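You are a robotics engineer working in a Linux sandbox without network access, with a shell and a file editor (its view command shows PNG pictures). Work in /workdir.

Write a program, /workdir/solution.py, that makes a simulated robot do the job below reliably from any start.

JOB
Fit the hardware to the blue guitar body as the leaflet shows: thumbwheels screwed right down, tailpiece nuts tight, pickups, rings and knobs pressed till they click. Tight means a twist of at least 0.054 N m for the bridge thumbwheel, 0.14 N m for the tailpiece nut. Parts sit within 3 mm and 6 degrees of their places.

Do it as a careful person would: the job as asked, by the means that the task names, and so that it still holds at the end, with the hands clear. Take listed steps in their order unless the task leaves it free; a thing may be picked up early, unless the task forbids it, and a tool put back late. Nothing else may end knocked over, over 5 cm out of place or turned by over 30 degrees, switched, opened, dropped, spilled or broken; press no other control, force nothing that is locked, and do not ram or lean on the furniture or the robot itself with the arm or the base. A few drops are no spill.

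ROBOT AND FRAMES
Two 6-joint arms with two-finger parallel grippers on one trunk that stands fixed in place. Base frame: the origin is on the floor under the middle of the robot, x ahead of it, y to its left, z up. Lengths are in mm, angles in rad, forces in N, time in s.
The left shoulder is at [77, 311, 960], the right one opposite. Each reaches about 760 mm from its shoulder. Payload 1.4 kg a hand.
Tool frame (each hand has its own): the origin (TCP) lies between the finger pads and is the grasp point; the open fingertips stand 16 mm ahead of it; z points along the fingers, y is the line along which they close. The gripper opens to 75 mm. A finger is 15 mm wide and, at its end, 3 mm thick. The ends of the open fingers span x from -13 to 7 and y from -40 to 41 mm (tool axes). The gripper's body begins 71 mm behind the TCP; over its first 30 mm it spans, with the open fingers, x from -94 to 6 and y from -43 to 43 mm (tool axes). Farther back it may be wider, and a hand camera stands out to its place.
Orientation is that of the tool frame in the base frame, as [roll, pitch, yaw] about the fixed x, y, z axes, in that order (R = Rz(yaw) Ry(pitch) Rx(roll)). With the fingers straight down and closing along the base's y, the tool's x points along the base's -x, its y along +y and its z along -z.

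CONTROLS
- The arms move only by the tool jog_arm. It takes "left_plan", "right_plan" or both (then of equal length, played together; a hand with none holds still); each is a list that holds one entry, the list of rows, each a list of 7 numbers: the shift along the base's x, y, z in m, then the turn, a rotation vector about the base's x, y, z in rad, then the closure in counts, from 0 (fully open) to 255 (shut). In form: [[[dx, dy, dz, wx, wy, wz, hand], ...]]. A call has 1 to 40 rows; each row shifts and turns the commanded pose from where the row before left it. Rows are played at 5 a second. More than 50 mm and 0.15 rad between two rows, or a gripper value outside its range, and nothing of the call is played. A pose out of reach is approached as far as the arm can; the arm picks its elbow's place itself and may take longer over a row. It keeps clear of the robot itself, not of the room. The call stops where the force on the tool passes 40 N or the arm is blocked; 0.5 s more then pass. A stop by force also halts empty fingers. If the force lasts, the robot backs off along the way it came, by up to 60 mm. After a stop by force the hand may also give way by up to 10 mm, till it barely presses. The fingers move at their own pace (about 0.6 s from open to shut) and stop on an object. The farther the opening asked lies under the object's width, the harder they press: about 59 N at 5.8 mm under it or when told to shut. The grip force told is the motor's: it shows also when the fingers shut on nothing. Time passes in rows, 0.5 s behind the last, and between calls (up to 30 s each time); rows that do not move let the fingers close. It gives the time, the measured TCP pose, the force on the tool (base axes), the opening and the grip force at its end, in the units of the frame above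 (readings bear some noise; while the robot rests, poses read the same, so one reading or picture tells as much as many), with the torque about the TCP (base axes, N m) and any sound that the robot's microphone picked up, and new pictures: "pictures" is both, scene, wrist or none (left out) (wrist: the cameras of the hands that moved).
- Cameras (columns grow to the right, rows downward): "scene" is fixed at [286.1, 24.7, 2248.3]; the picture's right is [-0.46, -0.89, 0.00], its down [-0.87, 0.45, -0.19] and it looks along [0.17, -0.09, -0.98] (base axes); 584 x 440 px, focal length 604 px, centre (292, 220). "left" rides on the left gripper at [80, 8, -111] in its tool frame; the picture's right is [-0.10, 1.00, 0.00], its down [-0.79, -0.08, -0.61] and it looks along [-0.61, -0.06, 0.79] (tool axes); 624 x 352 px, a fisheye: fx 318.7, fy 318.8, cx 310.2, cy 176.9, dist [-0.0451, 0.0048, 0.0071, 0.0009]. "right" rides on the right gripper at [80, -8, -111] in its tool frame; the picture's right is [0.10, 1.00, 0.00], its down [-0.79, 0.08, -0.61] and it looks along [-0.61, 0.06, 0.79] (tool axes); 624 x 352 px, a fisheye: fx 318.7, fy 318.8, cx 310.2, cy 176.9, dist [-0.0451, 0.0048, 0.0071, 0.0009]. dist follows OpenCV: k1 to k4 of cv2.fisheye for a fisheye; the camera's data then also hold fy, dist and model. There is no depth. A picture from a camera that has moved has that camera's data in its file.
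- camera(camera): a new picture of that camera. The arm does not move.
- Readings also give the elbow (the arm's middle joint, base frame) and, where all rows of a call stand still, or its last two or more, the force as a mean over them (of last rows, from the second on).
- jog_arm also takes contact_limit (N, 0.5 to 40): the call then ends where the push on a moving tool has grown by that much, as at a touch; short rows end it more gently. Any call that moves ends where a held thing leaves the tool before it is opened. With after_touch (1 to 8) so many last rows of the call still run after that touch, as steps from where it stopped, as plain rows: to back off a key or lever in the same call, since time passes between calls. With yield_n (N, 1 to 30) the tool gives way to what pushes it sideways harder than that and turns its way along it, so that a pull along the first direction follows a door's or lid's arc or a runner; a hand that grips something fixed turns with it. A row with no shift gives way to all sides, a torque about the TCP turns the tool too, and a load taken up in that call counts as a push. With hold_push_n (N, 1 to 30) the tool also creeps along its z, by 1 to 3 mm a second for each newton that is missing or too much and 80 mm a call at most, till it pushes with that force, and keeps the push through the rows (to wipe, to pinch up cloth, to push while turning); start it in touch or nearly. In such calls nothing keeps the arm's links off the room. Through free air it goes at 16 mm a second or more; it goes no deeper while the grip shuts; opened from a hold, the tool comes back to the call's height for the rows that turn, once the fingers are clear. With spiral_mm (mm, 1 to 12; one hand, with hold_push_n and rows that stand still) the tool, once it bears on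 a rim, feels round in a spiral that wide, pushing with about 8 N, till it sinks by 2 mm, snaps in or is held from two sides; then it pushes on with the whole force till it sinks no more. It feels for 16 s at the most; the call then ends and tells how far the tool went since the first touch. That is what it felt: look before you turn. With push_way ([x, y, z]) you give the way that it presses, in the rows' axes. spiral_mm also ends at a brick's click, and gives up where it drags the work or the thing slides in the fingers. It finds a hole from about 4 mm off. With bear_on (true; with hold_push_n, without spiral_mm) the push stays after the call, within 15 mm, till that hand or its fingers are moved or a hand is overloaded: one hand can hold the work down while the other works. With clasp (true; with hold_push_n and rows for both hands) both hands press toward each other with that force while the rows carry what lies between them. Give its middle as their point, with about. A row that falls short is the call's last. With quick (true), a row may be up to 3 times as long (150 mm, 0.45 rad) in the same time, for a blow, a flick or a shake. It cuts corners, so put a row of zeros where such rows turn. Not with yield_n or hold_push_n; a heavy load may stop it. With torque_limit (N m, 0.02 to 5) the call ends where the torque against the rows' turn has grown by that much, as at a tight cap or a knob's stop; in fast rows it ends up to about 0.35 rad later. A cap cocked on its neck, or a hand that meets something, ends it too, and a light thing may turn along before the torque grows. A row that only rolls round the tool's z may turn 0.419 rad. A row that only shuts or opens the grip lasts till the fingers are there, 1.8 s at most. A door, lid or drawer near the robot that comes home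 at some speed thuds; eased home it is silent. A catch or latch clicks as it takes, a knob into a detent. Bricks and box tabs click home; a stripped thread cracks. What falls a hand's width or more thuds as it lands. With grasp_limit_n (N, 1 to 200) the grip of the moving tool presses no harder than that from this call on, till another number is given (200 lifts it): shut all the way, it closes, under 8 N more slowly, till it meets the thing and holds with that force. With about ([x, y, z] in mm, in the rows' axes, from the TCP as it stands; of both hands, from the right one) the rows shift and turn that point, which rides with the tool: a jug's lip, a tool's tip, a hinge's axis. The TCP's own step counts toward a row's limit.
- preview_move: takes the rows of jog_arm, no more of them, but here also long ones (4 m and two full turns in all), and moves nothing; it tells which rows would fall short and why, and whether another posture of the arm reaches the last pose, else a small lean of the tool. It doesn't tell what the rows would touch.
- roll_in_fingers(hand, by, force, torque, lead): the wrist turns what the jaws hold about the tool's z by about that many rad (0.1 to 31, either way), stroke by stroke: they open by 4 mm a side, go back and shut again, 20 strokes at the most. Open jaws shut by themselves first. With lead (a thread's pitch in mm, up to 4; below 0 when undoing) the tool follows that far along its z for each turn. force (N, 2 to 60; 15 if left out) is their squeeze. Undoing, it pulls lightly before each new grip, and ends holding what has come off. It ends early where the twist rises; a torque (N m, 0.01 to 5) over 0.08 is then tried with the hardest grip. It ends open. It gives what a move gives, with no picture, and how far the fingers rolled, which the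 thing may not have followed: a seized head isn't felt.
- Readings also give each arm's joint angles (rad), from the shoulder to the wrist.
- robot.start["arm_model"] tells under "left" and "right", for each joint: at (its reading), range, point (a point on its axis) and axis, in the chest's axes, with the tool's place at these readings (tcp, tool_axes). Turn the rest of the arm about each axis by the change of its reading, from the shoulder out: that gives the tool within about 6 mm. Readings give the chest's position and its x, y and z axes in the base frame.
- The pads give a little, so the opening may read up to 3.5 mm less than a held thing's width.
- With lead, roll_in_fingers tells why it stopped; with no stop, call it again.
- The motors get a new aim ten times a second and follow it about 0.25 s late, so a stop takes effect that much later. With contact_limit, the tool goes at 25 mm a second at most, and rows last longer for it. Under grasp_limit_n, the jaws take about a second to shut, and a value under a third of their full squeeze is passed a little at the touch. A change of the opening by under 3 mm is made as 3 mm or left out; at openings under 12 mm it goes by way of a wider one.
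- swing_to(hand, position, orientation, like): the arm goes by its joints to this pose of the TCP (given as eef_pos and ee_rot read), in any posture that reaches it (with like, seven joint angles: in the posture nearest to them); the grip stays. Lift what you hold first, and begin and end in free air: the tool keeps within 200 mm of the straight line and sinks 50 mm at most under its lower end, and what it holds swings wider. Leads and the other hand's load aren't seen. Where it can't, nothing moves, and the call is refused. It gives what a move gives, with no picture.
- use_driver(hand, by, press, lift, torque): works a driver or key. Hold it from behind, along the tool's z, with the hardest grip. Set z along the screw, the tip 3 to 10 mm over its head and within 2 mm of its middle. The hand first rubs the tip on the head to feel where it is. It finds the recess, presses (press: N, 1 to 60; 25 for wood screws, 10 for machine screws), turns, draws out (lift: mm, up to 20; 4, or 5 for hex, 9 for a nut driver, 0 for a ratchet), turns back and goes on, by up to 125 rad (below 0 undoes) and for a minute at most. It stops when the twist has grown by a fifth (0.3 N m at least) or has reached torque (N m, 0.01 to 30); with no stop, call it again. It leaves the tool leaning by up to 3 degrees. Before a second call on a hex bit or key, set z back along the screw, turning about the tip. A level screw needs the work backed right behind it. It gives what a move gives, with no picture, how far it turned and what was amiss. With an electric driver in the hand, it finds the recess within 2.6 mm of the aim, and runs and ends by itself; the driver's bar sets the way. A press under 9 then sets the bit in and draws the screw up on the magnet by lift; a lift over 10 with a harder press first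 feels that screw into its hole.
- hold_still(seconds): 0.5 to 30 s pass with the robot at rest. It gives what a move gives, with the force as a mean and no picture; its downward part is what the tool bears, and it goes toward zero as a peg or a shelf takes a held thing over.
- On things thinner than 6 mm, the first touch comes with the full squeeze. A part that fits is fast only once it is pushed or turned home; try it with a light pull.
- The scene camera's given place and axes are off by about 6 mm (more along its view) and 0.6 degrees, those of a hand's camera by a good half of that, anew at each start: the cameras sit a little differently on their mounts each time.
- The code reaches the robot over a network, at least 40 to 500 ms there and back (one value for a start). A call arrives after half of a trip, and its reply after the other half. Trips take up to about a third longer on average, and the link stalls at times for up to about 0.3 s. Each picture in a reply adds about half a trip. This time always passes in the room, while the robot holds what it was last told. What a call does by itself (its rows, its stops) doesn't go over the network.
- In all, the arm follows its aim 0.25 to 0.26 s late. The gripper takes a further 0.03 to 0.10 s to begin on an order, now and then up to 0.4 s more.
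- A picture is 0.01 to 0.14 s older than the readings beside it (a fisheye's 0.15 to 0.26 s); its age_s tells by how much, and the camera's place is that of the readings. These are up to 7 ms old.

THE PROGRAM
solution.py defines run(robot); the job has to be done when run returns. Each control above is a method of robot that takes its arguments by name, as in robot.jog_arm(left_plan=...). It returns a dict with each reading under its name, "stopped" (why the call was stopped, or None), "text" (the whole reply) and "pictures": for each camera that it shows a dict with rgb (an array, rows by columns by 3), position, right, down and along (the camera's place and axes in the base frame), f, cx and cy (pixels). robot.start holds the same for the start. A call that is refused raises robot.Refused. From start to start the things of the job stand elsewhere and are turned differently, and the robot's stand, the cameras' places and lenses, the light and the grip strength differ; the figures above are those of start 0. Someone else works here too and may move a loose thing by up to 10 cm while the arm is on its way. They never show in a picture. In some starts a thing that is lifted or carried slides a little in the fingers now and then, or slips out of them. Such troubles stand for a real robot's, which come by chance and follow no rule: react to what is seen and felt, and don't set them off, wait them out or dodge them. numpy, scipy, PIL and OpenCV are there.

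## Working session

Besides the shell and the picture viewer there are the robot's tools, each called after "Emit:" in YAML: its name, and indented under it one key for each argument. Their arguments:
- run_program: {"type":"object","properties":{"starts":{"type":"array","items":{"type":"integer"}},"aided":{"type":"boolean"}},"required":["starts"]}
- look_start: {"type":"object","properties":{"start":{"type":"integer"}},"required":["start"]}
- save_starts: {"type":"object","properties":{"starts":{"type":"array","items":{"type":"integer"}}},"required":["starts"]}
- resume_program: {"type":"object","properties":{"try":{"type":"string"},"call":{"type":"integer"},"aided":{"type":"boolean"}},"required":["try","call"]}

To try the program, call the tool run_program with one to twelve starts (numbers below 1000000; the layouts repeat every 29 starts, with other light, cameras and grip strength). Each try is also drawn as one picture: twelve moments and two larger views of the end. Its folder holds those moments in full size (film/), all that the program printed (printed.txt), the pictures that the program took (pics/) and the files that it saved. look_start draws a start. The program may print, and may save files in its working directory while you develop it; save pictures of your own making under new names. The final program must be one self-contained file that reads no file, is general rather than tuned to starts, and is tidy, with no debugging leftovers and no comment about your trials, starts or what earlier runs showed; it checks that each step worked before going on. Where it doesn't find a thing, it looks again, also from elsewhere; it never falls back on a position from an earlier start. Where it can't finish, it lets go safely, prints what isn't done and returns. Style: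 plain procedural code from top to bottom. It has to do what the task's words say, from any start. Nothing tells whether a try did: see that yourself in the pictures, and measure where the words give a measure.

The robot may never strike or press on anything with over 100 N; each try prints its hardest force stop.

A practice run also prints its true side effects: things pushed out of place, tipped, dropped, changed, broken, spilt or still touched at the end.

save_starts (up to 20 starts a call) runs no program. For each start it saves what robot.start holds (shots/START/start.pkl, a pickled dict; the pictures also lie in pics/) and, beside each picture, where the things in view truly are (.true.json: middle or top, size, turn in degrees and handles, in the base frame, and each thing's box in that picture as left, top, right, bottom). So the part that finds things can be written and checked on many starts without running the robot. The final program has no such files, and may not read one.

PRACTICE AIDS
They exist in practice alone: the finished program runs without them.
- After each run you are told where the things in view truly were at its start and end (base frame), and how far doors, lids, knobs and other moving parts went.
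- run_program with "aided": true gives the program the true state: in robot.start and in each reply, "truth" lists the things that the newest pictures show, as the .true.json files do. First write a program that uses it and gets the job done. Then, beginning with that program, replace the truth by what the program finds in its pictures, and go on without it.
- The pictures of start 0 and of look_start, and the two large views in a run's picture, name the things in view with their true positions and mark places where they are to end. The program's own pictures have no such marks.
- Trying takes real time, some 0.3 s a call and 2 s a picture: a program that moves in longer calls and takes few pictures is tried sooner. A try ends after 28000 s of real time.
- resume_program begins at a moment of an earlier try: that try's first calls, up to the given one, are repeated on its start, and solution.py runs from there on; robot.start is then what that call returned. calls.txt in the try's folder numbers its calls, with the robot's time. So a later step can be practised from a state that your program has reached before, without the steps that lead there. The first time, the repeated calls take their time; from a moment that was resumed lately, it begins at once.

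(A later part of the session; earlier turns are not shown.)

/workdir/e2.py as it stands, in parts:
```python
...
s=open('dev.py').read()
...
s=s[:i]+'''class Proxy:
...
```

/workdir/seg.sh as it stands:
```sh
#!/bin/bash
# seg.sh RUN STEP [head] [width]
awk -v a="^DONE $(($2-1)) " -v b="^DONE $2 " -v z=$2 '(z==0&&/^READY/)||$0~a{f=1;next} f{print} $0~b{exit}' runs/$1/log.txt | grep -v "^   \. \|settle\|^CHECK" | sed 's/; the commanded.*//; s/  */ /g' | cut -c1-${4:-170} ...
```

```bash
cd /workdir; cat > ov2.sh <<'E'
#!/bin/bash
for r in runs/$1_*; do echo "${r#runs/}: $(grep -h "LOST\|NOT WELL\|TAKE FAILED\|BLOCKED\|NO GRIP\|left the tool\|thud\|^DONE\|^ON [1-9]\|PUT BACK\|Error\|was blocked\|force on\|out of reach\|refused" $r/log.txt | awk '/^DONE/{printf "|%s%s@%d ", $2, ($(NF-1)=="True"?"":"FAIL"), $NF; next} /thud/{printf "THUD "; next} /left the tool/{printf "LEFT "; next} /was blocked/{printf "blk "; next} /force on/{printf "FORCE "; next} /out of reach/{printf "oor "; next} /TAKE FAILED/{printf "TF "; next} {printf "%s%s ", $1, $2}' | cut -c1-420)"; done
E
chmod +x ov2.sh; ./ov2.sh 027
```

```text
027_start1: |0@284 ON1 NOGRIP NOGRIP NOGRIP |1FAIL@431 NOTWELL PUTBACK ON1 |2@818 PUTBACK PUTBACK PUTBACK PUTBACK PUTBACK PUTBACK ifreply['time']>CAP[0]: RuntimeError:time 
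027_start11: |0@385 ON1 |1@633 |2@862 |3@968 |4@1280 |5@1575 |6@1804 LEFT TF |7@2062 |8@2243 TF |9@2436 |10@2531 |11@2613 |12@2694 |13@2780 
027_start14: TF |0@483 ON1 |1@754 |2@980 ON3 |3@1209 |4@1521 |5@1807 |6@1954 |7@2121 ON1 |8@2248 ON3 |9@2443 ON1 |10FAIL@2687 ON1 |11FAIL@2895 |12@3104 |13@3235 
027_start17: NOTWELL PUTBACK PUTBACK oor NOTWELL PUTBACK NOTWELL PUTBACK PUTBACK NOTWELL PUTBACK NOTWELL PUTBACK PUTBACK |0FAIL@2699 |1@3052 |2@3291 PUTBACK ifreply['time']>CAP[0]: RuntimeError:time 
027_start18: |0@319 ON2 |1@644 ON2 |2@893 |3@966 NOGRIP NOGRIP NOGRIP |4FAIL@1068 |5@1343 |6@1489 |7@1614 |8@1726 |9@1827 ON1 |10@1935 ON3 |11@2110 |12@2213 |13@2319 
027_start19: |0@333 |1@710 |2@906 ON2 |3@1084 oor |4@1368 |5@1657 |6@1820 PUTBACK |7@2387 BLOCKED TF BLOCKED TF BLOCKED TF BLOCKED TF BLOCKED TF BLOCKED TF BLOCKED TF BLOCKED TF |8FAIL@2631 BLOCKED TF BLOCKED TF BLOCKED TF BLOCKED TF BLOCKED TF BLOCKED TF BLOCKED TF BLOCKED TF |9FAIL@2893 |10@2983 |11@3093 ON1 |12@3190 ON1 |13@3336 
027_start21: ON1 |0@246 |1@436 ON1 |2@630 ON1 |3@711 |4@980 |5@1246 |6@1351 |7@1448 |8@1525 ON1 |9@1639 |10FAIL@1732 |11@1836 |12FAIL@1965 ON1 |13@2068 
027_start25: |0@338 |1@551 |2@819 |3@898 ON1 |4@1483 |5@1785 |6@1988 |7@2135 |8@2253 |9@2374 |10@2458 ON1 |11@2624 |12@2735 |13@2823 
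027_start26: |0@368 |1@592 FORCE |2@815 |3@949 NOGRIP |4@1260 |5@1572 |6@1784 |7@1978 |8@2155 |9@2297 |10@2383 |11@2493 |12@2555 |13@2655 
027_start27: ON2 |0@369 |1@553 ON1 |2@757 |3@857 |4@1133 |5@1398 NOTWELL PUTBACK PUTBACK |6@2446 |7@2581 ON1 |8@2736 |9@2843 ON1 |10@2912 |11@2988 PUTBACK oor oor NOTWELL PUTBACK oor BODYLOST |12@3432 |13FAIL@3539 
027_start28: |0@262 ON1 |1@516 ON1 |2@830 |3@941 |4@1209 |5@1485 |6@1643 |7@1783 |8@1889 |9@1976 |10FAIL@2088 |11FAIL@2189 |12@2272 ON1 |13FAIL@2398 
027_start4: |0@416 PUTBACK PUTBACK TF |1FAIL@801 |2FAIL@917 |3FAIL@1215 NOTWELL PUTBACK NOGRIP NOGRIP NOGRIP |4FAIL@1516 NOTWELL PUTBACK NOTWELL PUTBACK TF NOGRIP NOGRIP NOGRIP |5FAIL@1727 |6@1901 |7@2067 |8@2209 ON1 |9@2402 PUTBACK PUTBACK PUTBACK PUTBACK PUTBACK BLOCKED TF ifreply['time']>CAP[0]: RuntimeError:time 
```

```bash
cd /workdir; sed -n 1,40p runs/027_start17/calls.txt | tr '\n' ';'; echo; grep -h "^DONE 0" runs/027*/log.txt | tr '\n' ';'; echo; ./seg.sh 027_start17 0 30 200
```

```text
1 0.9 s swing_to;2 4.0 s jog_arm;3 5.0 s swing_to;4 6.0 s swing_to;5 7.8 s jog_arm;6 8.9 s swing_to;7 11.9 s jog_arm;8 13.3 s jog_arm;9 14.7 s hold_still;10 15.0 s camera;11 16.6 s jog_arm;12 17.9 s hold_still;13 18.2 s camera;14 19.9 s jog_arm;15 21.2 s hold_still;16 21.5 s camera;17 23.2 s jog_arm;18 24.5 s hold_still;19 24.8 s camera;20 28.0 s jog_arm;21 29.1 s swing_to;22 29.4 s camera;23 37.4 s jog_arm;24 38.7 s hold_still;25 39.0 s camera;26 45.5 s jog_arm;27 46.8 s hold_still;28 48.1 s hold_still;29 48.4 s camera;30 50.5 s jog_arm;31 51.9 s hold_still;32 53.2 s hold_still;33 53.6 s camera;34 56.2 s jog_arm;35 57.6 s hold_still;36 57.9 s camera;37 59.3 s hold_still;38 59.7 s camera;39 61.1 s hold_still;40 61.5 s camera;
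DONE 0 tailpiece 103 True 284.4;DONE 0 tailpiece 115 True 385.1;DONE 0 tailpiece 162 True 483.3;DONE 0 tailpiece 715 False 2699.1;DONE 0 tailpiece 139 True 319.3;DONE 0 tailpiece 154 True 333.1;DONE 0 tailpiece 75 True 246.0;DONE 0 tailpiece 102 True 338.9;DONE 0 tailpiece 123 True 368.3;DONE 0 tailpiece 144 True 369.2;DONE 0 tailpiece 90 True 262.3;DONE 0 tailpiece 155 True 416.2;
FOUND tailpiece 1.08 [ 385.58 -345.37 746. ] 0.57 218.3
FETCH tailpiece [ 0.04 8. -0. ]
 Z [ 385.3 -345.29 747.56] 746.0 [([375.0, -348.0, 753.0], -90.0, 0, [746.0, 760.0])]
 Z [ 385.32 -345.26 747.54] 746.0 [([375.0, -348.0, 753.0], -90.0, 0, [746.0, 760.0])]
grip 18.3 [-0.23 1.17 18.76]
before [-0.22 -3.18 47.43 -0.15 0.11 0.4 ]
touch [-0.63 -2.83 45.42 0.03 -0.52 0.46]
peck [ 1.48 -1.08 44.72 0.36 6.26 0.17] [ 7.4 -1.25 -0.21 -1.36 -152.04 1.21] [([401.0, 51.0, 821.0], -63.0, 0, [814.0, 828.0])]
NOT WELL True 0
PUT BACK
FOUND tailpiece 1.11 [ 384.3 -346.52 746. ] 0.61 347.6
FETCH tailpiece [ 0.1 8. -0. ]
 Z [ 383.8 -347. 747.18] 746.0 [([374.0, -351.0, 753.0], -90.0, 0, [746.0, 760.0])]
 Z [ 383.78 -347.02 747.28] 746.0 [([374.0, -351.0, 753.0], -90.0, 0, [746.0, 760.0])]
grip 18.3 [ 1.4 0.84 19.05]
before [ 3.67 -1.84 40.64 -0.05 -0.78 0.09]
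touch [ 3.71 -1.78 37.05 0.16 -1.37 -0.01]
peck [ 4.89 -2.99 40.35 0.16 2.01 -0.11] [ 5.37 -0.98 9.22 -2.99 -165.16 1.7 ] [([399.0, 48.0, 822.0], -64.0, 1, [814.0, 830.0])]
before [ 2.23 -1.72 40.94 0.24 -1.15 -0.18]
touch [ 2.54 -1.39 37.64 0.26 -1.26 -0.12]
peck [ 4.44 -0.88 39.38 -0.11 1.28 -0.15] [ 5.83 -1.01 8.68 -3.2 -161.99 1.82] [([398.0, 50.0, 821.0], -64.0, 1, [814.0, 829.0])]
before [ 2.35 0.29 40.74 0.27 -1.27 -0.06]
touch [ 1.93 0.36 36.69 0.27 -1.44 0. ]
peck [ 3.99 0.66 38.49 0.06 1.32 -0.35] [ 6.27 -1.05 8.44 -3.18 -158.39 1.71] [([397.0, 51.0, 822.0], -65.0, 1, [814.0, 829.0])]
before [-3.35 -1.37 34.89 0.14 -0.07 -0.01]
touch [-2.71 -0.44 33.54 0.11 -0.41 -0. ]
peck [-1.62 -0.18 33.39 0.1 -2.07 0.13] [ 4.01 -1.18 13.09 -4.33 -159.57 1.86] [([389.0, 46.0, 820.0], -65.0, 1, [812.0, 828.0])]
before [-1.44 0.69 34.98 -0.09 -0.32 0.19]
touch [ 0.9 1.83 33.11 0.35 -1.24 0.19]
peck [ 3.58 1.99 35.04 0.63 -0.93 0.11] [ 3.17 -1.18 13.22 -4.28 -159.78 1.78] [([392.0, 50.0, 822.0], -65.0, 1, [814.0, 830.0])]
```

```bash
cd /workdir; awk '/^READY/{f=1} f{print}' runs/027_start17/log.txt | sed -n 1,50p | cut -c1-170
```

```text
READY True
CHECKPOINT near 207.4
   . 110 209.2 l [356.28  37.38 875.97] lead [-0.02 -0.19 -0.65  0.66  0.02  0.06] F [-2.1, 1.9, -1.1] [-0.02, 0.01, 0.03] w 29.7 0.1
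   . 111 212.9 l [330.18 388.28 949.31] lead [-0.14  0.24 -0.39  0.21  0.16  0.09] F [-1.5, -0.4, 0.2] [-0.01, 0.0, 0.04] w 29.7 0.0
   . 112 213.9 l [330.28 388.32 949.41] lead [-0.13  0.22 -0.36  0.21  0.16 -0.02] F [-1.7, -0.5, -1.3] [-0.02, -0.01, 0.03] w 29.7 0.0
   . 113 215.8 r [ 351.46 -385.21  863.08] lead [ 0.17  0.19  0.49 -0.33  0.15  0.13] F [-0.3, 0.6, 1.8] [0.01, 0.08, 0.0] w 74.7 0.0
   . 114 217.1 r [ 351.61 -384.69  863.08] lead [ 0.06  0.19  0.51 -0.36  0.15  0.14] F [-0.18, -0.18, 0.61] [-0.02, 0.01, 0.03] w 74.7 0.1
   . 115 218.3 r [ 351.6  -384.69  863.04] lead [ 0.06  0.18  0.5  -0.33  0.15  0.14] F [-0.22, -0.35, 0.57] [0.03, 0.02, 0.04] w 74.7 0.0
FOUND tailpiece 1.08 [ 385.58 -345.37  746.  ] 0.57 218.3
FETCH tailpiece [ 0.04  8.   -0.  ]
   . 116 224.9 r [ 385.89 -347.71  814.68] lead [ 0.3   0.35  0.71 -0.87  0.24  0.33] F [-0.6, -0.4, 1.6] [0.0, 0.04, 0.04] w 43.5 0.1
   . 117 226.2 r [ 385.88 -347.48  814.57] lead [ 0.26  0.33  0.73 -0.94  0.24  0.4 ] F [-0.07, -0.64, 0.7] [0.05, 0.03, 0.02] w 43.5 0.0
   Z [ 385.3  -345.29  747.56] 746.0 [([375.0, -348.0, 753.0], -90.0, 0, [746.0, 760.0])]
   . 118 228.0 r [ 386.14 -346.45  791.24] lead [ 0.07  0.04  0.78 -0.78  0.16  0.23] F [0.2, 0.1, 0.6] [0.03, 0.04, 0.04] w 43.5 0.1
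   . 119 229.4 r [ 385.03 -346.25  789.33] lead [ 0.13  0.07  0.22 -0.13  0.18  0.17] F [0.78, -0.17, 0.38] [0.0, 0.03, -0.02] w 43.5 0.2
   . 120 230.7 r [ 384.93 -346.23  789.21] lead [ 0.14  0.07  0.18 -0.1   0.18  0.18] F [0.76, -0.19, -0.12] [-0.05, 0.02, -0.03] w 43.5 0.0
   . 121 232.4 r [ 384.93 -346.23  789.21] lead [ 0.14  0.07  0.18 -0.1   0.18  0.18] F [0.87, -0.39, 0.1] [0.04, 0.04, -0.02] w 43.5 0.0
   . 122 234.3 r [ 384.49 -346.17  788.79] lead [0.15 0.09 0.05 0.01 0.18 0.19] F [0.56, 0.02, 0.14] [0.02, 0.04, -0.03] w 43.5 0.1
   . 123 235.6 r [ 384.49 -346.17  788.79] lead [0.15 0.09 0.05 0.01 0.18 0.19] F [0.73, -0.11, 0.31] [0.0, 0.04, 0.03] w 43.5 0.1
   . 124 237.4 r [ 384.48 -346.17  788.68] lead [0.18 0.08 0.02 0.06 0.18 0.22] F [0.84, -0.21, 0.37] [0.0, -0.01, 0.0] w 43.5 0.0
   Z [ 385.32 -345.26  747.54] 746.0 [([375.0, -348.0, 753.0], -90.0, 0, [746.0, 760.0])]
   . 125 239.4 r [ 382.76 -345.69  785.11] lead [ 0.12  0.39  0.04 -0.4   0.23  0.28] F [-1.3, 0.5, 0.5] [-0.01, 0.02, 0.0] w 31.5 0.1
      settle [-1.16 -0.43 -0.04]
   . 126 240.7 r [ 383.11 -345.75  766.08] lead [ 0.07  0.36  0.13 -0.28  0.28  0.32] F [-1.8, -0.9, 3.7] [-0.02, 0.03, 0.06] w 31.5 0.0
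      settle [-0.81 -0.49  0.5 ]
   . 127 242.0 r [ 383.11 -345.76  766.08] lead [ 0.14  0.37  0.15 -0.31  0.29  0.33] F [-0.5, -0.2, 2.58] [-0.01, -0.03, 0.03] w 31.5 0.0
   . 128 244.0 r [ 382.7  -346.49  765.99] lead [ 0.12  0.35  0.13 -0.22 -0.05  0.36] F [-1.51, 0.02, 1.34] [-0.01, -0.07, 0.0] w 18.3 50.4
grip 18.3 [-0.23  1.17 18.76]
   . 129 245.3 r [ 382.7  -346.49  765.99] lead [ 0.12  0.35  0.13 -0.22 -0.05  0.36] F [-1.22, 0.16, 1.59] [-0.01, -0.11, 0.02] w 18.3 50.1
   . 130 248.1 r [ 379.67 -346.25  786.11] lead [-0.05 -0.76 -0.22  0.12 -0.1   0.02] F [-0.2, -0.2, -2.2] [-0.04, -0.05, 0.0] w 18.3 49.8
   . 131 249.5 r [ 376.09 -346.11  859.02] lead [-0.12 -0.34 -1.04  0.69 -0.12 -0.04] F [0.4, 0.1, -1.7] [0.02, -0.03, 0.03] w 18.3 50.0
   . 132 254.4 r [399.73  52.78 842.37] lead [ 0.1  -0.02  0.55 -0.72  0.26  0.  ] F [5.4, 4.3, 1.3] [-0.08, 0.19, 0.04] w 18.3 49.9
   . 133 255.7 r [399.62  52.66 842.21] lead [ 0.11 -0.01  0.47 -0.65  0.26  0.01] F [1.54, 0.85, 1.34] [-0.05, 0.13, 0.02] w 18.3 50.1
   . 134 257.6 r [399.62  52.66 842.21] lead [ 0.11 -0.01  0.47 -0.65  0.26  0.01] F [1.37, 1.06, 1.02] [-0.05, 0.12, -0.02] w 18.3 49.9
   . 135 259.4 r [399.62  52.66 842.21] lead [ 0.11 -0.01  0.47 -0.65  0.26  0.01] F [1.55, 0.83, 1.08] [-0.05, 0.1, 0.02] w 18.3 49.7
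   . 136 261.3 r [399.5   52.54 842.06] lead [ 0.1   0.    0.44 -0.63  0.26  0.  ] F [1.38, 0.9, 1.02] [-0.07, 0.14, -0.01] w 18.3 50.2
   . 137 263.0 r [399.5   52.54 842.06] lead [ 0.1   0.    0.44 -0.63  0.26  0.  ] F [1.18, 0.99, 1.17] [-0.02, 0.15, 0.06] w 18.3 50.1
   . 138 264.9 r [399.5   52.54 842.06] lead [ 0.1   0.    0.44 -0.63  0.26  0.  ] F [1.56, 1.15, 1.06] [-0.03, 0.1, 0.02] w 18.3 50.3
   . 139 266.7 r [399.48  52.53 842.04] lead [ 0.1   0.01  0.44 -0.63  0.27  0.06] F [1.59, 1.06, 0.82] [-0.08, 0.1, 0.01] w 18.3 50.4
   . 140 268.4 r [399.34  52.48 841.9 ] lead [ 0.09  0.02  0.41 -0.61  0.27  0.05] F [1.3, 0.99, 1.07] [-0.07, 0.13, 0.04] w 18.3 50.3
   . 141 270.3 r [399.37  51.23 836.05] lead [ 0.46  1.47  1.48 -3.27  0.73  0.26] F [2.2, 1.8, 8.0] [-0.25, 0.49, 0.05] w 18.3 50.3
   . 142 271.6 r [399.37  51.23 836.05] lead [ 0.46  1.47  1.48 -3.27  0.73  0.26] F [3.52, 2.27, 7.71] [-0.22, 0.49, 0.07] w 18.3 50.2
   . 143 273.4 r [399.33  51.29 836.05] lead [ 0.45  1.44  1.5  -3.27  0.73  0.25] F [3.08, 2.29, 7.96] [-0.18, 0.51, 0.04] w 18.3 50.6
   . 144 275.1 r [399.23  51.39 836.05] lead [ 0.44  1.44  1.5  -3.27  0.72  0.24] F [3.22, 2.11, 7.59] [-0.18, 0.48, 0.09] w 18.3 49.6
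   . 145 276.8 r [399.25  51.44 835.96] lead [ 0.43  1.68  1.04 -2.81  0.72  0.25] F [2.7, 1.22, 7.54] [-0.22, 0.49, 0.07] w 18.3 50.0
   . 146 278.6 r [399.25  51.44 835.96] lead [ 0.43  1.68  1.04 -2.81  0.72  0.25] F [1.93, 0.55, 7.24] [-0.22, 0.46, 0.07] w 18.3 50.2
   . 147 280.4 r [399.2   51.48 835.96] lead [ 0.42  1.66  1.07 -2.83  0.71  0.24] F [2.07, 0.68, 6.97] [-0.16, 0.46, 0.08] w 18.3 49.6
   . 148 282.1 r [399.14  51.53 835.96] lead [ 0.4   1.79  0.83 -2.61  0.68  0.23] F [1.81, 0.26, 7.31] [-0.15, 0.47, 0.06] w 18.3 50.1
   . 149 284.0 r [399.21  51.59 835.96] lead [ 0.42  1.79  0.82 -2.58  0.75  0.3 ] F [1.7, 0.81, 7.32] [-0.18, 0.5, 0.06] w 18.3 50.1
   . 150 285.8 r [399.55  51.86 833.22] lead [ 0.35  1.72  1.35 -2.62  0.26  0.91] F [4.3, 2.8, 7.1] [-0.14, 0.42, 0.12] w 18.6 50.1
```

```bash
cd /workdir; ls; wc -l src/*; cat src/a_base.py src/b_arm.py
```

```text
ba1.pkl
ba1.py
ba2.py
ba3.pkl
ba3.py
bs.py
build.py
cal1.pkl
cal1.py
cal2.py
cal3.py
cal4.py
cal5.py
cam.py
d1.pkl
d1.py
d2.pkl
d2.py
d3.pkl
d3.py
d4.py
d5.py
d5_0.pkl
d5_1.pkl
d6.py
d7.py
d8.py
det.py
dev.py
e1.py
e2.py
ed.py
edge.py
ex.py
ex1.py
ex10.py
ex11.py
ex12.py
ex13.py
ex14.py
ex15.py
ex16.py
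ex2.py
ex3.py
ex4.py
ex5.py
ex6.py
ex7.py
ex8.py
ex9.py
exlib.py
fing.pkl
fing.py
fing2.py
fr.py
fr2.py
g1.py
g2.py
idx.py
ik1.py
ik2.py
kin.py
ld.py
lib.py
log.txt
mont.py
out0.pkl
ov.py
ov2.sh
p1.py
p2.py
pics
runs
seg.sh
shots
show.py
sn.py
solution.py
src
src_old1
src_old2
src_old3
start0
t1.py
t2.py
t3.py
t4.py
v
vf.py
vw.py
  109 src/a_base.py
  208 src/b_arm.py
  280 src/c_see.py
  116 src/d_body.py
   61 src/e_parts.py
   90 src/f_work.py
  110 src/g_find.py
  266 src/h_fit.py
  108 src/i_job.py
 1348 total
"""Fits the hardware to the guitar body.

The arms are soft and their readings are off by degrees, so every part is guided by the hand cameras: edge
models of the body and of the parts are fitted to the pictures, and a Kalman filter learns the arms' errors
from these fits. Poses are 4 x 4 matrices, lengths mm, angles rad.
"""
import cv2
import numpy as np
from scipy.interpolate import CubicSpline
from scipy.spatial.transform import Rotation

UP = np.array([0.0, 0.0, 1.0])
DEG = np.pi / 180


# ---------------------------------------------------------------- geometry

def pose(place=(0, 0, 0), turn=(0, 0, 0)):
    T = np.eye(4)
    T[:3, :3] = cv2.Rodrigues(np.array(turn, float))[0]
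    T[:3, 3] = place
    return T


def twist(d):
    return pose(d[:3], d[3:])


def untwist(T):
    return np.r_[T[:3, 3], Rotation.from_matrix(T[:3, :3]).as_rotvec()]


def inverse(T):
    out = np.eye(4)
    out[:3, :3] = T[:3, :3].T
    out[:3, 3] = -T[:3, 3] @ T[:3, :3]
    return out


def carry(T, points):
    return np.asarray(points, float) @ T[:3, :3].T + T[:3, 3]


def shifted(T, by):
    return pose(by) @ T


def step_between(A, B):
    """Shift and turn, in the base's axes, that take pose A to pose B."""
    return np.r_[B[:3, 3] - A[:3, 3], Rotation.from_matrix(B[:3, :3] @ A[:3, :3].T).as_rotvec()]


def stepped(A, d):
    out = pose(turn=d[3:]) @ A
    out[:3, 3] = A[:3, 3] + d[:3]
    return out


def heading(T):
    return np.arctan2(T[1, 0], T[0, 0])


def wrapped(angle, period=2 * np.pi):
    return (angle + period / 2) % period - period / 2


def unit(v):
    return v / (np.linalg.norm(v, axis=-1, keepdims=True) + 1e-12)


def hand_pose(place, yaw, lean):
    """Fingers down, leaning by `lean` toward the direction `yaw` and closing across that direction."""
    return pose(place, (0, 0, yaw)) @ pose(turn=(0, np.pi - lean, 0))


# ---------------------------------------------------------------- cameras

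def pixels(picture, points):
    """Pixels of points given in the camera's frame."""
    x, y, z = np.moveaxis(points, -1, 0)
    if 'dist' not in picture:
        return np.stack([picture['cx'] + picture['f'] * x / z, picture['cy'] + picture['f'] * y / z], -1)
    radius = np.hypot(x, y) + 1e-9
    angle = np.arctan2(radius, z)
    gain = angle * np.polyval(np.r_[picture['dist'][::-1], 1], angle ** 2) / radius
    return np.stack([picture['cx'] + picture['f'] * x * gain, picture['cy'] + picture['fy'] * y * gain], -1)


def stated_camera(picture):
    u, _, v = np.linalg.svd(np.array([picture['right'], picture['down'], picture['along']]).T)
    T = pose(picture['position'])
    T[:3, :3] = u @ v
    return T


def sample(image, uv):
    flat = uv.reshape(-1, uv.shape[-2], 2).astype(np.float32)
    values = cv2.remap(image, flat[..., 0], flat[..., 1], cv2.INTER_CUBIC, borderMode=cv2.BORDER_REPLICATE)
    return values.reshape(uv.shape[:-1] + image.shape[2:])


def in_view(picture, uv):
    """Which pixels lie inside the picture and are not hidden by the hand."""
    rows, columns = picture['rgb'].shape[:2]
    u, v = np.moveaxis(np.round(uv).astype(int), -1, 0)
    inside = (u > 3) & (u < columns - 4) & (v > 3) & (v < rows - 4)
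    if 'hidden' in picture:
        inside &= picture['hidden'][v.clip(0, rows - 1), u.clip(0, columns - 1)] == 0
    return inside


# ---------------------------------------------------------------- the arms' geometry and errors

JOINTS = [0, 1, 3, 4, 5, 6]
EASY_POSTURE = np.array([0.0, 0.8, 1.2, 1.1, 1.57, 0.0])
WORK_MIDDLE = pose((450, 0, 800))
LINK_KG = np.array([0.0, 1.3, 1.0, 0.4, 0.4, 0.9])
STIFFNESS = np.array([80.0, 80.0, 80.0, 13.0, 10.0, 10.0])      # N m per rad
FRICTION = np.array([0.15, 0.5, 0.15, 0.2, 0.2, 0.2]) * DEG     # how far a joint trails its command
BACKLASH = np.array([0.14, 0.03, 0.02, 0.05, 0.06, 0.03]) * DEG

# The filter's state holds, for each arm, the shift and tilt of its base, six joint offsets, four sags under
# load and six local joint errors; then the pose errors of the body and of the part in work.
LOCAL_SPREAD = np.array([0.05, 0.05, 0.05, 0.15, 0.15, 0.12]) * DEG
ARM_SPREAD = np.r_[12, 9, 3, np.r_[0.2, 0.7, 0.01, 0.6, 0.6, 0.6, 3, 3, 3, 0.06, 0.15, 0.4, 1] * DEG, LOCAL_SPREAD]
ARM_SLOT = {'left': 0, 'right': 22}
BODY_SLOT, PART_SLOT, STATES = 44, 50, 56


def chain(arm, q):
    """The tool's pose for these joint angles, with each joint's place and axis."""
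    T, points, axes = pose(arm['chest']), [], []
    for point, axis, angle in zip(arm['points'], arm['axes'], q - arm['zero']):
        points.append(T[:3, :3] @ point + T[:3, 3])
        axes.append(T[:3, :3] @ axis)
        joint = pose(turn=axis * angle)
        joint[:3, 3] = point - joint[:3, :3] @ point
        T = T @ joint
    return T @ arm['flange'], np.array(points), np.array(axes)


def jacobian(arm, q):
    T, points, axes = chain(arm, q)
    return T, np.c_[np.cross(axes, T[:3, 3] - points), axes].T


def joints_for(arm, goal, q=EASY_POSTURE):
    """Joint angles for a pose, and by how much they miss it. Joints that are at their ends stay there."""
    weight = np.array([1, 1, 1, 200, 200, 200.0])
    for _ in range(30):
        T, J = jacobian(arm, q)
        miss, J = step_between(T, goal) * weight, J * weight[:, None]
        change = np.linalg.solve(J.T @ J + np.eye(6), J.T @ miss)
        J = J * np.where(change > 0, q < arm['range'][1], q > arm['range'][0])
        change = np.linalg.solve(J.T @ J + np.eye(6), J.T @ miss)
        if np.abs(change).max() < 2e-5:
            break
        q = np.clip(q + change * min(1, 0.4 / np.abs(change).max()), *arm['range'])
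    return q, np.linalg.norm(miss)


def weight_torques(arm, q):
    T, points, axes = chain(arm, q)
    middles = np.array([points[0], points[1:3].mean(0), points[2:4].mean(0), points[4], points[5],
                        carry(T, (-44, 0, -100))])
    return np.array([np.cross(middles[k:] - points[k], -9.81e-3 * UP) @ axes[k] @ LINK_KG[k:] for k in range(1, 5)])


def error_terms(arm, q):
    """The matrix that turns an arm's part of the filter state into errors of its joints."""
    sag = np.zeros((6, 4))
    sag[1:5] = np.diag(weight_torques(arm, q) - (11.0, 6.0, 0.6, 0.0))
    return np.c_[np.zeros((6, 6)), np.eye(6), sag, np.eye(6)]


def joint_errors(arm, q):
    return error_terms(arm, q) @ arm['world']['state'][arm['slot']]


def true_joints(arm):
    return arm['links'] + joint_errors(arm, arm['q'])


def base_error(arm):
    return WORK_MIDDLE @ twist(arm['world']['state'][arm['slot']][:6]) @ inverse(WORK_MIDDLE)


def tool(arm):
    """Where the tool truly is, as far as is known."""
    return base_error(arm) @ chain(arm, true_joints(arm))[0]


def readings_for(arm, goal):
    """The joint readings at which the tool truly has this pose, and the miss."""
    q, miss = joints_for(arm, inverse(base_error(arm)) @ goal)
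    return q - joint_errors(arm, q), miss


def within_reach(arm, goal):
    q, miss = readings_for(arm, goal)
    spare = np.array([0.1, 0.1, 0.2, 0.08, 0.1, 0.1])
    return miss < 0.5 and (q > arm['range'][0] + spare).all() and (q < arm['range'][1] - spare).all()


def read_pose(reply, hand):
    return pose(reply[hand + '_eef_pos'], Rotation.from_euler('xyz', reply[hand + '_ee_rot']).as_rotvec())


def new_arm(world, hand):
    start = world['robot'].start
    model = start['arm_model'][hand]
    u, _, v = np.linalg.svd(np.array(model['tool_axes']).T)
    flange = pose(model['tcp'])
    flange[:3, :3] = u @ v
    limits = np.array(model['range'])[JOINTS].T
    limits[0, 2] = 0.55
    arm = dict(world=world, hand=hand, slot=slice(ARM_SLOT[hand], ARM_SLOT[hand] + len(ARM_SPREAD)), flange=flange,
               chest=np.array(start['chest position']), zero=np.array(model['at'])[JOINTS], range=limits,
               points=np.array(model['point'])[JOINTS], axes=unit(np.array(model['axis'])[JOINTS]),
               command=read_pose(start, hand), grip=0, held=None, picture=None, reply=start,
               width=start[hand + '_width'], synced=False, hitches=0)
    arm['q'] = arm['links'] = joints_for(arm, arm['command'], arm['zero'])[0]
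    arm['mount'] = arm['stated mount'] = inverse(arm['command']) @ stated_camera(start['pictures'][hand])
    return arm


def take_reply(arm, reply):
    """Books a reply's readings. The farther the arm went, the less its local errors are known."""
    world, hand = arm['world'], arm['hand']
    q = joints_for(arm, read_pose(reply, hand), np.array(reply[hand + '_joint angles'])[JOINTS])[0]
    kept = np.exp(-np.linalg.norm(q - arm['q']) / 0.8)
    local = np.arange(arm['slot'].stop - 6, arm['slot'].stop)
    world['state'][local] *= kept
    world['spread'][local] *= kept
    world['spread'][:, local] *= kept
    world['spread'][local, local] += (1 - kept ** 2) * LOCAL_SPREAD ** 2
    world['spread'][local, local] += (0.4 * np.minimum(np.abs(q - arm['q']), BACKLASH + 0.02 * DEG)) ** 2
    world['clicks'] += any(sound in reply['text'].partition('heard:')[2] for sound in ('snap', 'click'))
    arm.update(q=q, links=np.clip(arm['links'], q - BACKLASH, q + BACKLASH), reply=reply,
               width=reply[hand + '_width'], picture=None)
    return reply


# ---------------------------------------------------------------- moving

def swing(arm, command):
    """Commands a pose outright, which also tells the command anew after a call has changed it."""
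    angles = Rotation.from_matrix(command[:3, :3]).as_euler('xyz')
    robot, like = arm['world']['robot'], list(arm['reply'][arm['hand'] + '_joint angles'])
    arm['command'] = command
    try:
        take_reply(arm, robot.swing_to(hand=arm['hand'], position=command[:3, 3].tolist(), orientation=angles.tolist(), like=like))
        arm['synced'] = True
    except robot.Refused as refusal:
        print('swing refused', refusal)  # dbg
        arm['synced'] = False


def rows_needed(d, stride, turn):
    return int(max(np.linalg.norm(d[:3]) / stride, np.linalg.norm(d[3:]) / turn)) + 1


def play(arm, commands, **options):
    """Sends the commanded poses as rows, with the arm's present grip."""
    rows = []
    for command in commands:
        d = step_between(arm['command'], command)
        count = rows_needed(d, 49, 0.148)
        rows += [(np.r_[d[:3] / 1000, d[3:]] / count).tolist() + [int(arm['grip'])]] * count
        arm['command'] = command
    for first in range(0, len(rows), 40):
        plan = {arm['hand'] + '_plan': [rows[first:first + 40]]}
        reply = take_reply(arm, arm['world']['robot'].jog_arm(**plan, pictures='none', **options))
        if reply['stopped'] or 'out of reach' in reply['text']:
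            arm.update(command=read_pose(reply, arm['hand']), synced=False, hitches=arm['hitches'] + 1)
            break
    return reply


def line(start, end, stride):
    d = step_between(start, end)
    count = rows_needed(d, stride, 0.13)
    return [stepped(start, d * (k + 1) / count) for k in range(count)]


def command_for(arm, goal, force=(0, 0, 0)):
    """The command under which the tool has this true pose while it exerts the force."""
    q = readings_for(arm, goal)[0]
    return chain(arm, q + np.asarray(force) @ jacobian(arm, q)[1][:3] / 1000 / STIFFNESS)[0]


def move(arm, *goals, stride=40.0):
    """Goes through true poses along straight lines, starting and ending gently so that the arm doesn't sway."""
    commands = [arm['command']]
    for goal in goals:
        start = commands[-1]
        d = step_between(start, command_for(arm, goal))
        count = int(1.6 * rows_needed(d, stride, 0.14) + 0.5)
        commands += [stepped(start, d * np.sin(np.pi / 2 * (k + 1) / count) ** 2) for k in range(count)]
    return play(arm, commands[1:])


def rise(arm, height=865):
    """Goes straight up into free air, where a command that was lost can be told anew."""
    if tool(arm)[2, 3] < height - 5:
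        move(arm, shifted(tool(arm), (height - tool(arm)[2, 3]) * UP))
    if not arm['synced']:
        swing(arm, arm['command'])


def closure(opening):
    return round(255 * np.clip(1 - opening / 75, 0, 1))


def set_jaws(arm, opening, **options):
    arm['grip'] = closure(opening)
    return play(arm, [arm['command']] * 2, **options)
```

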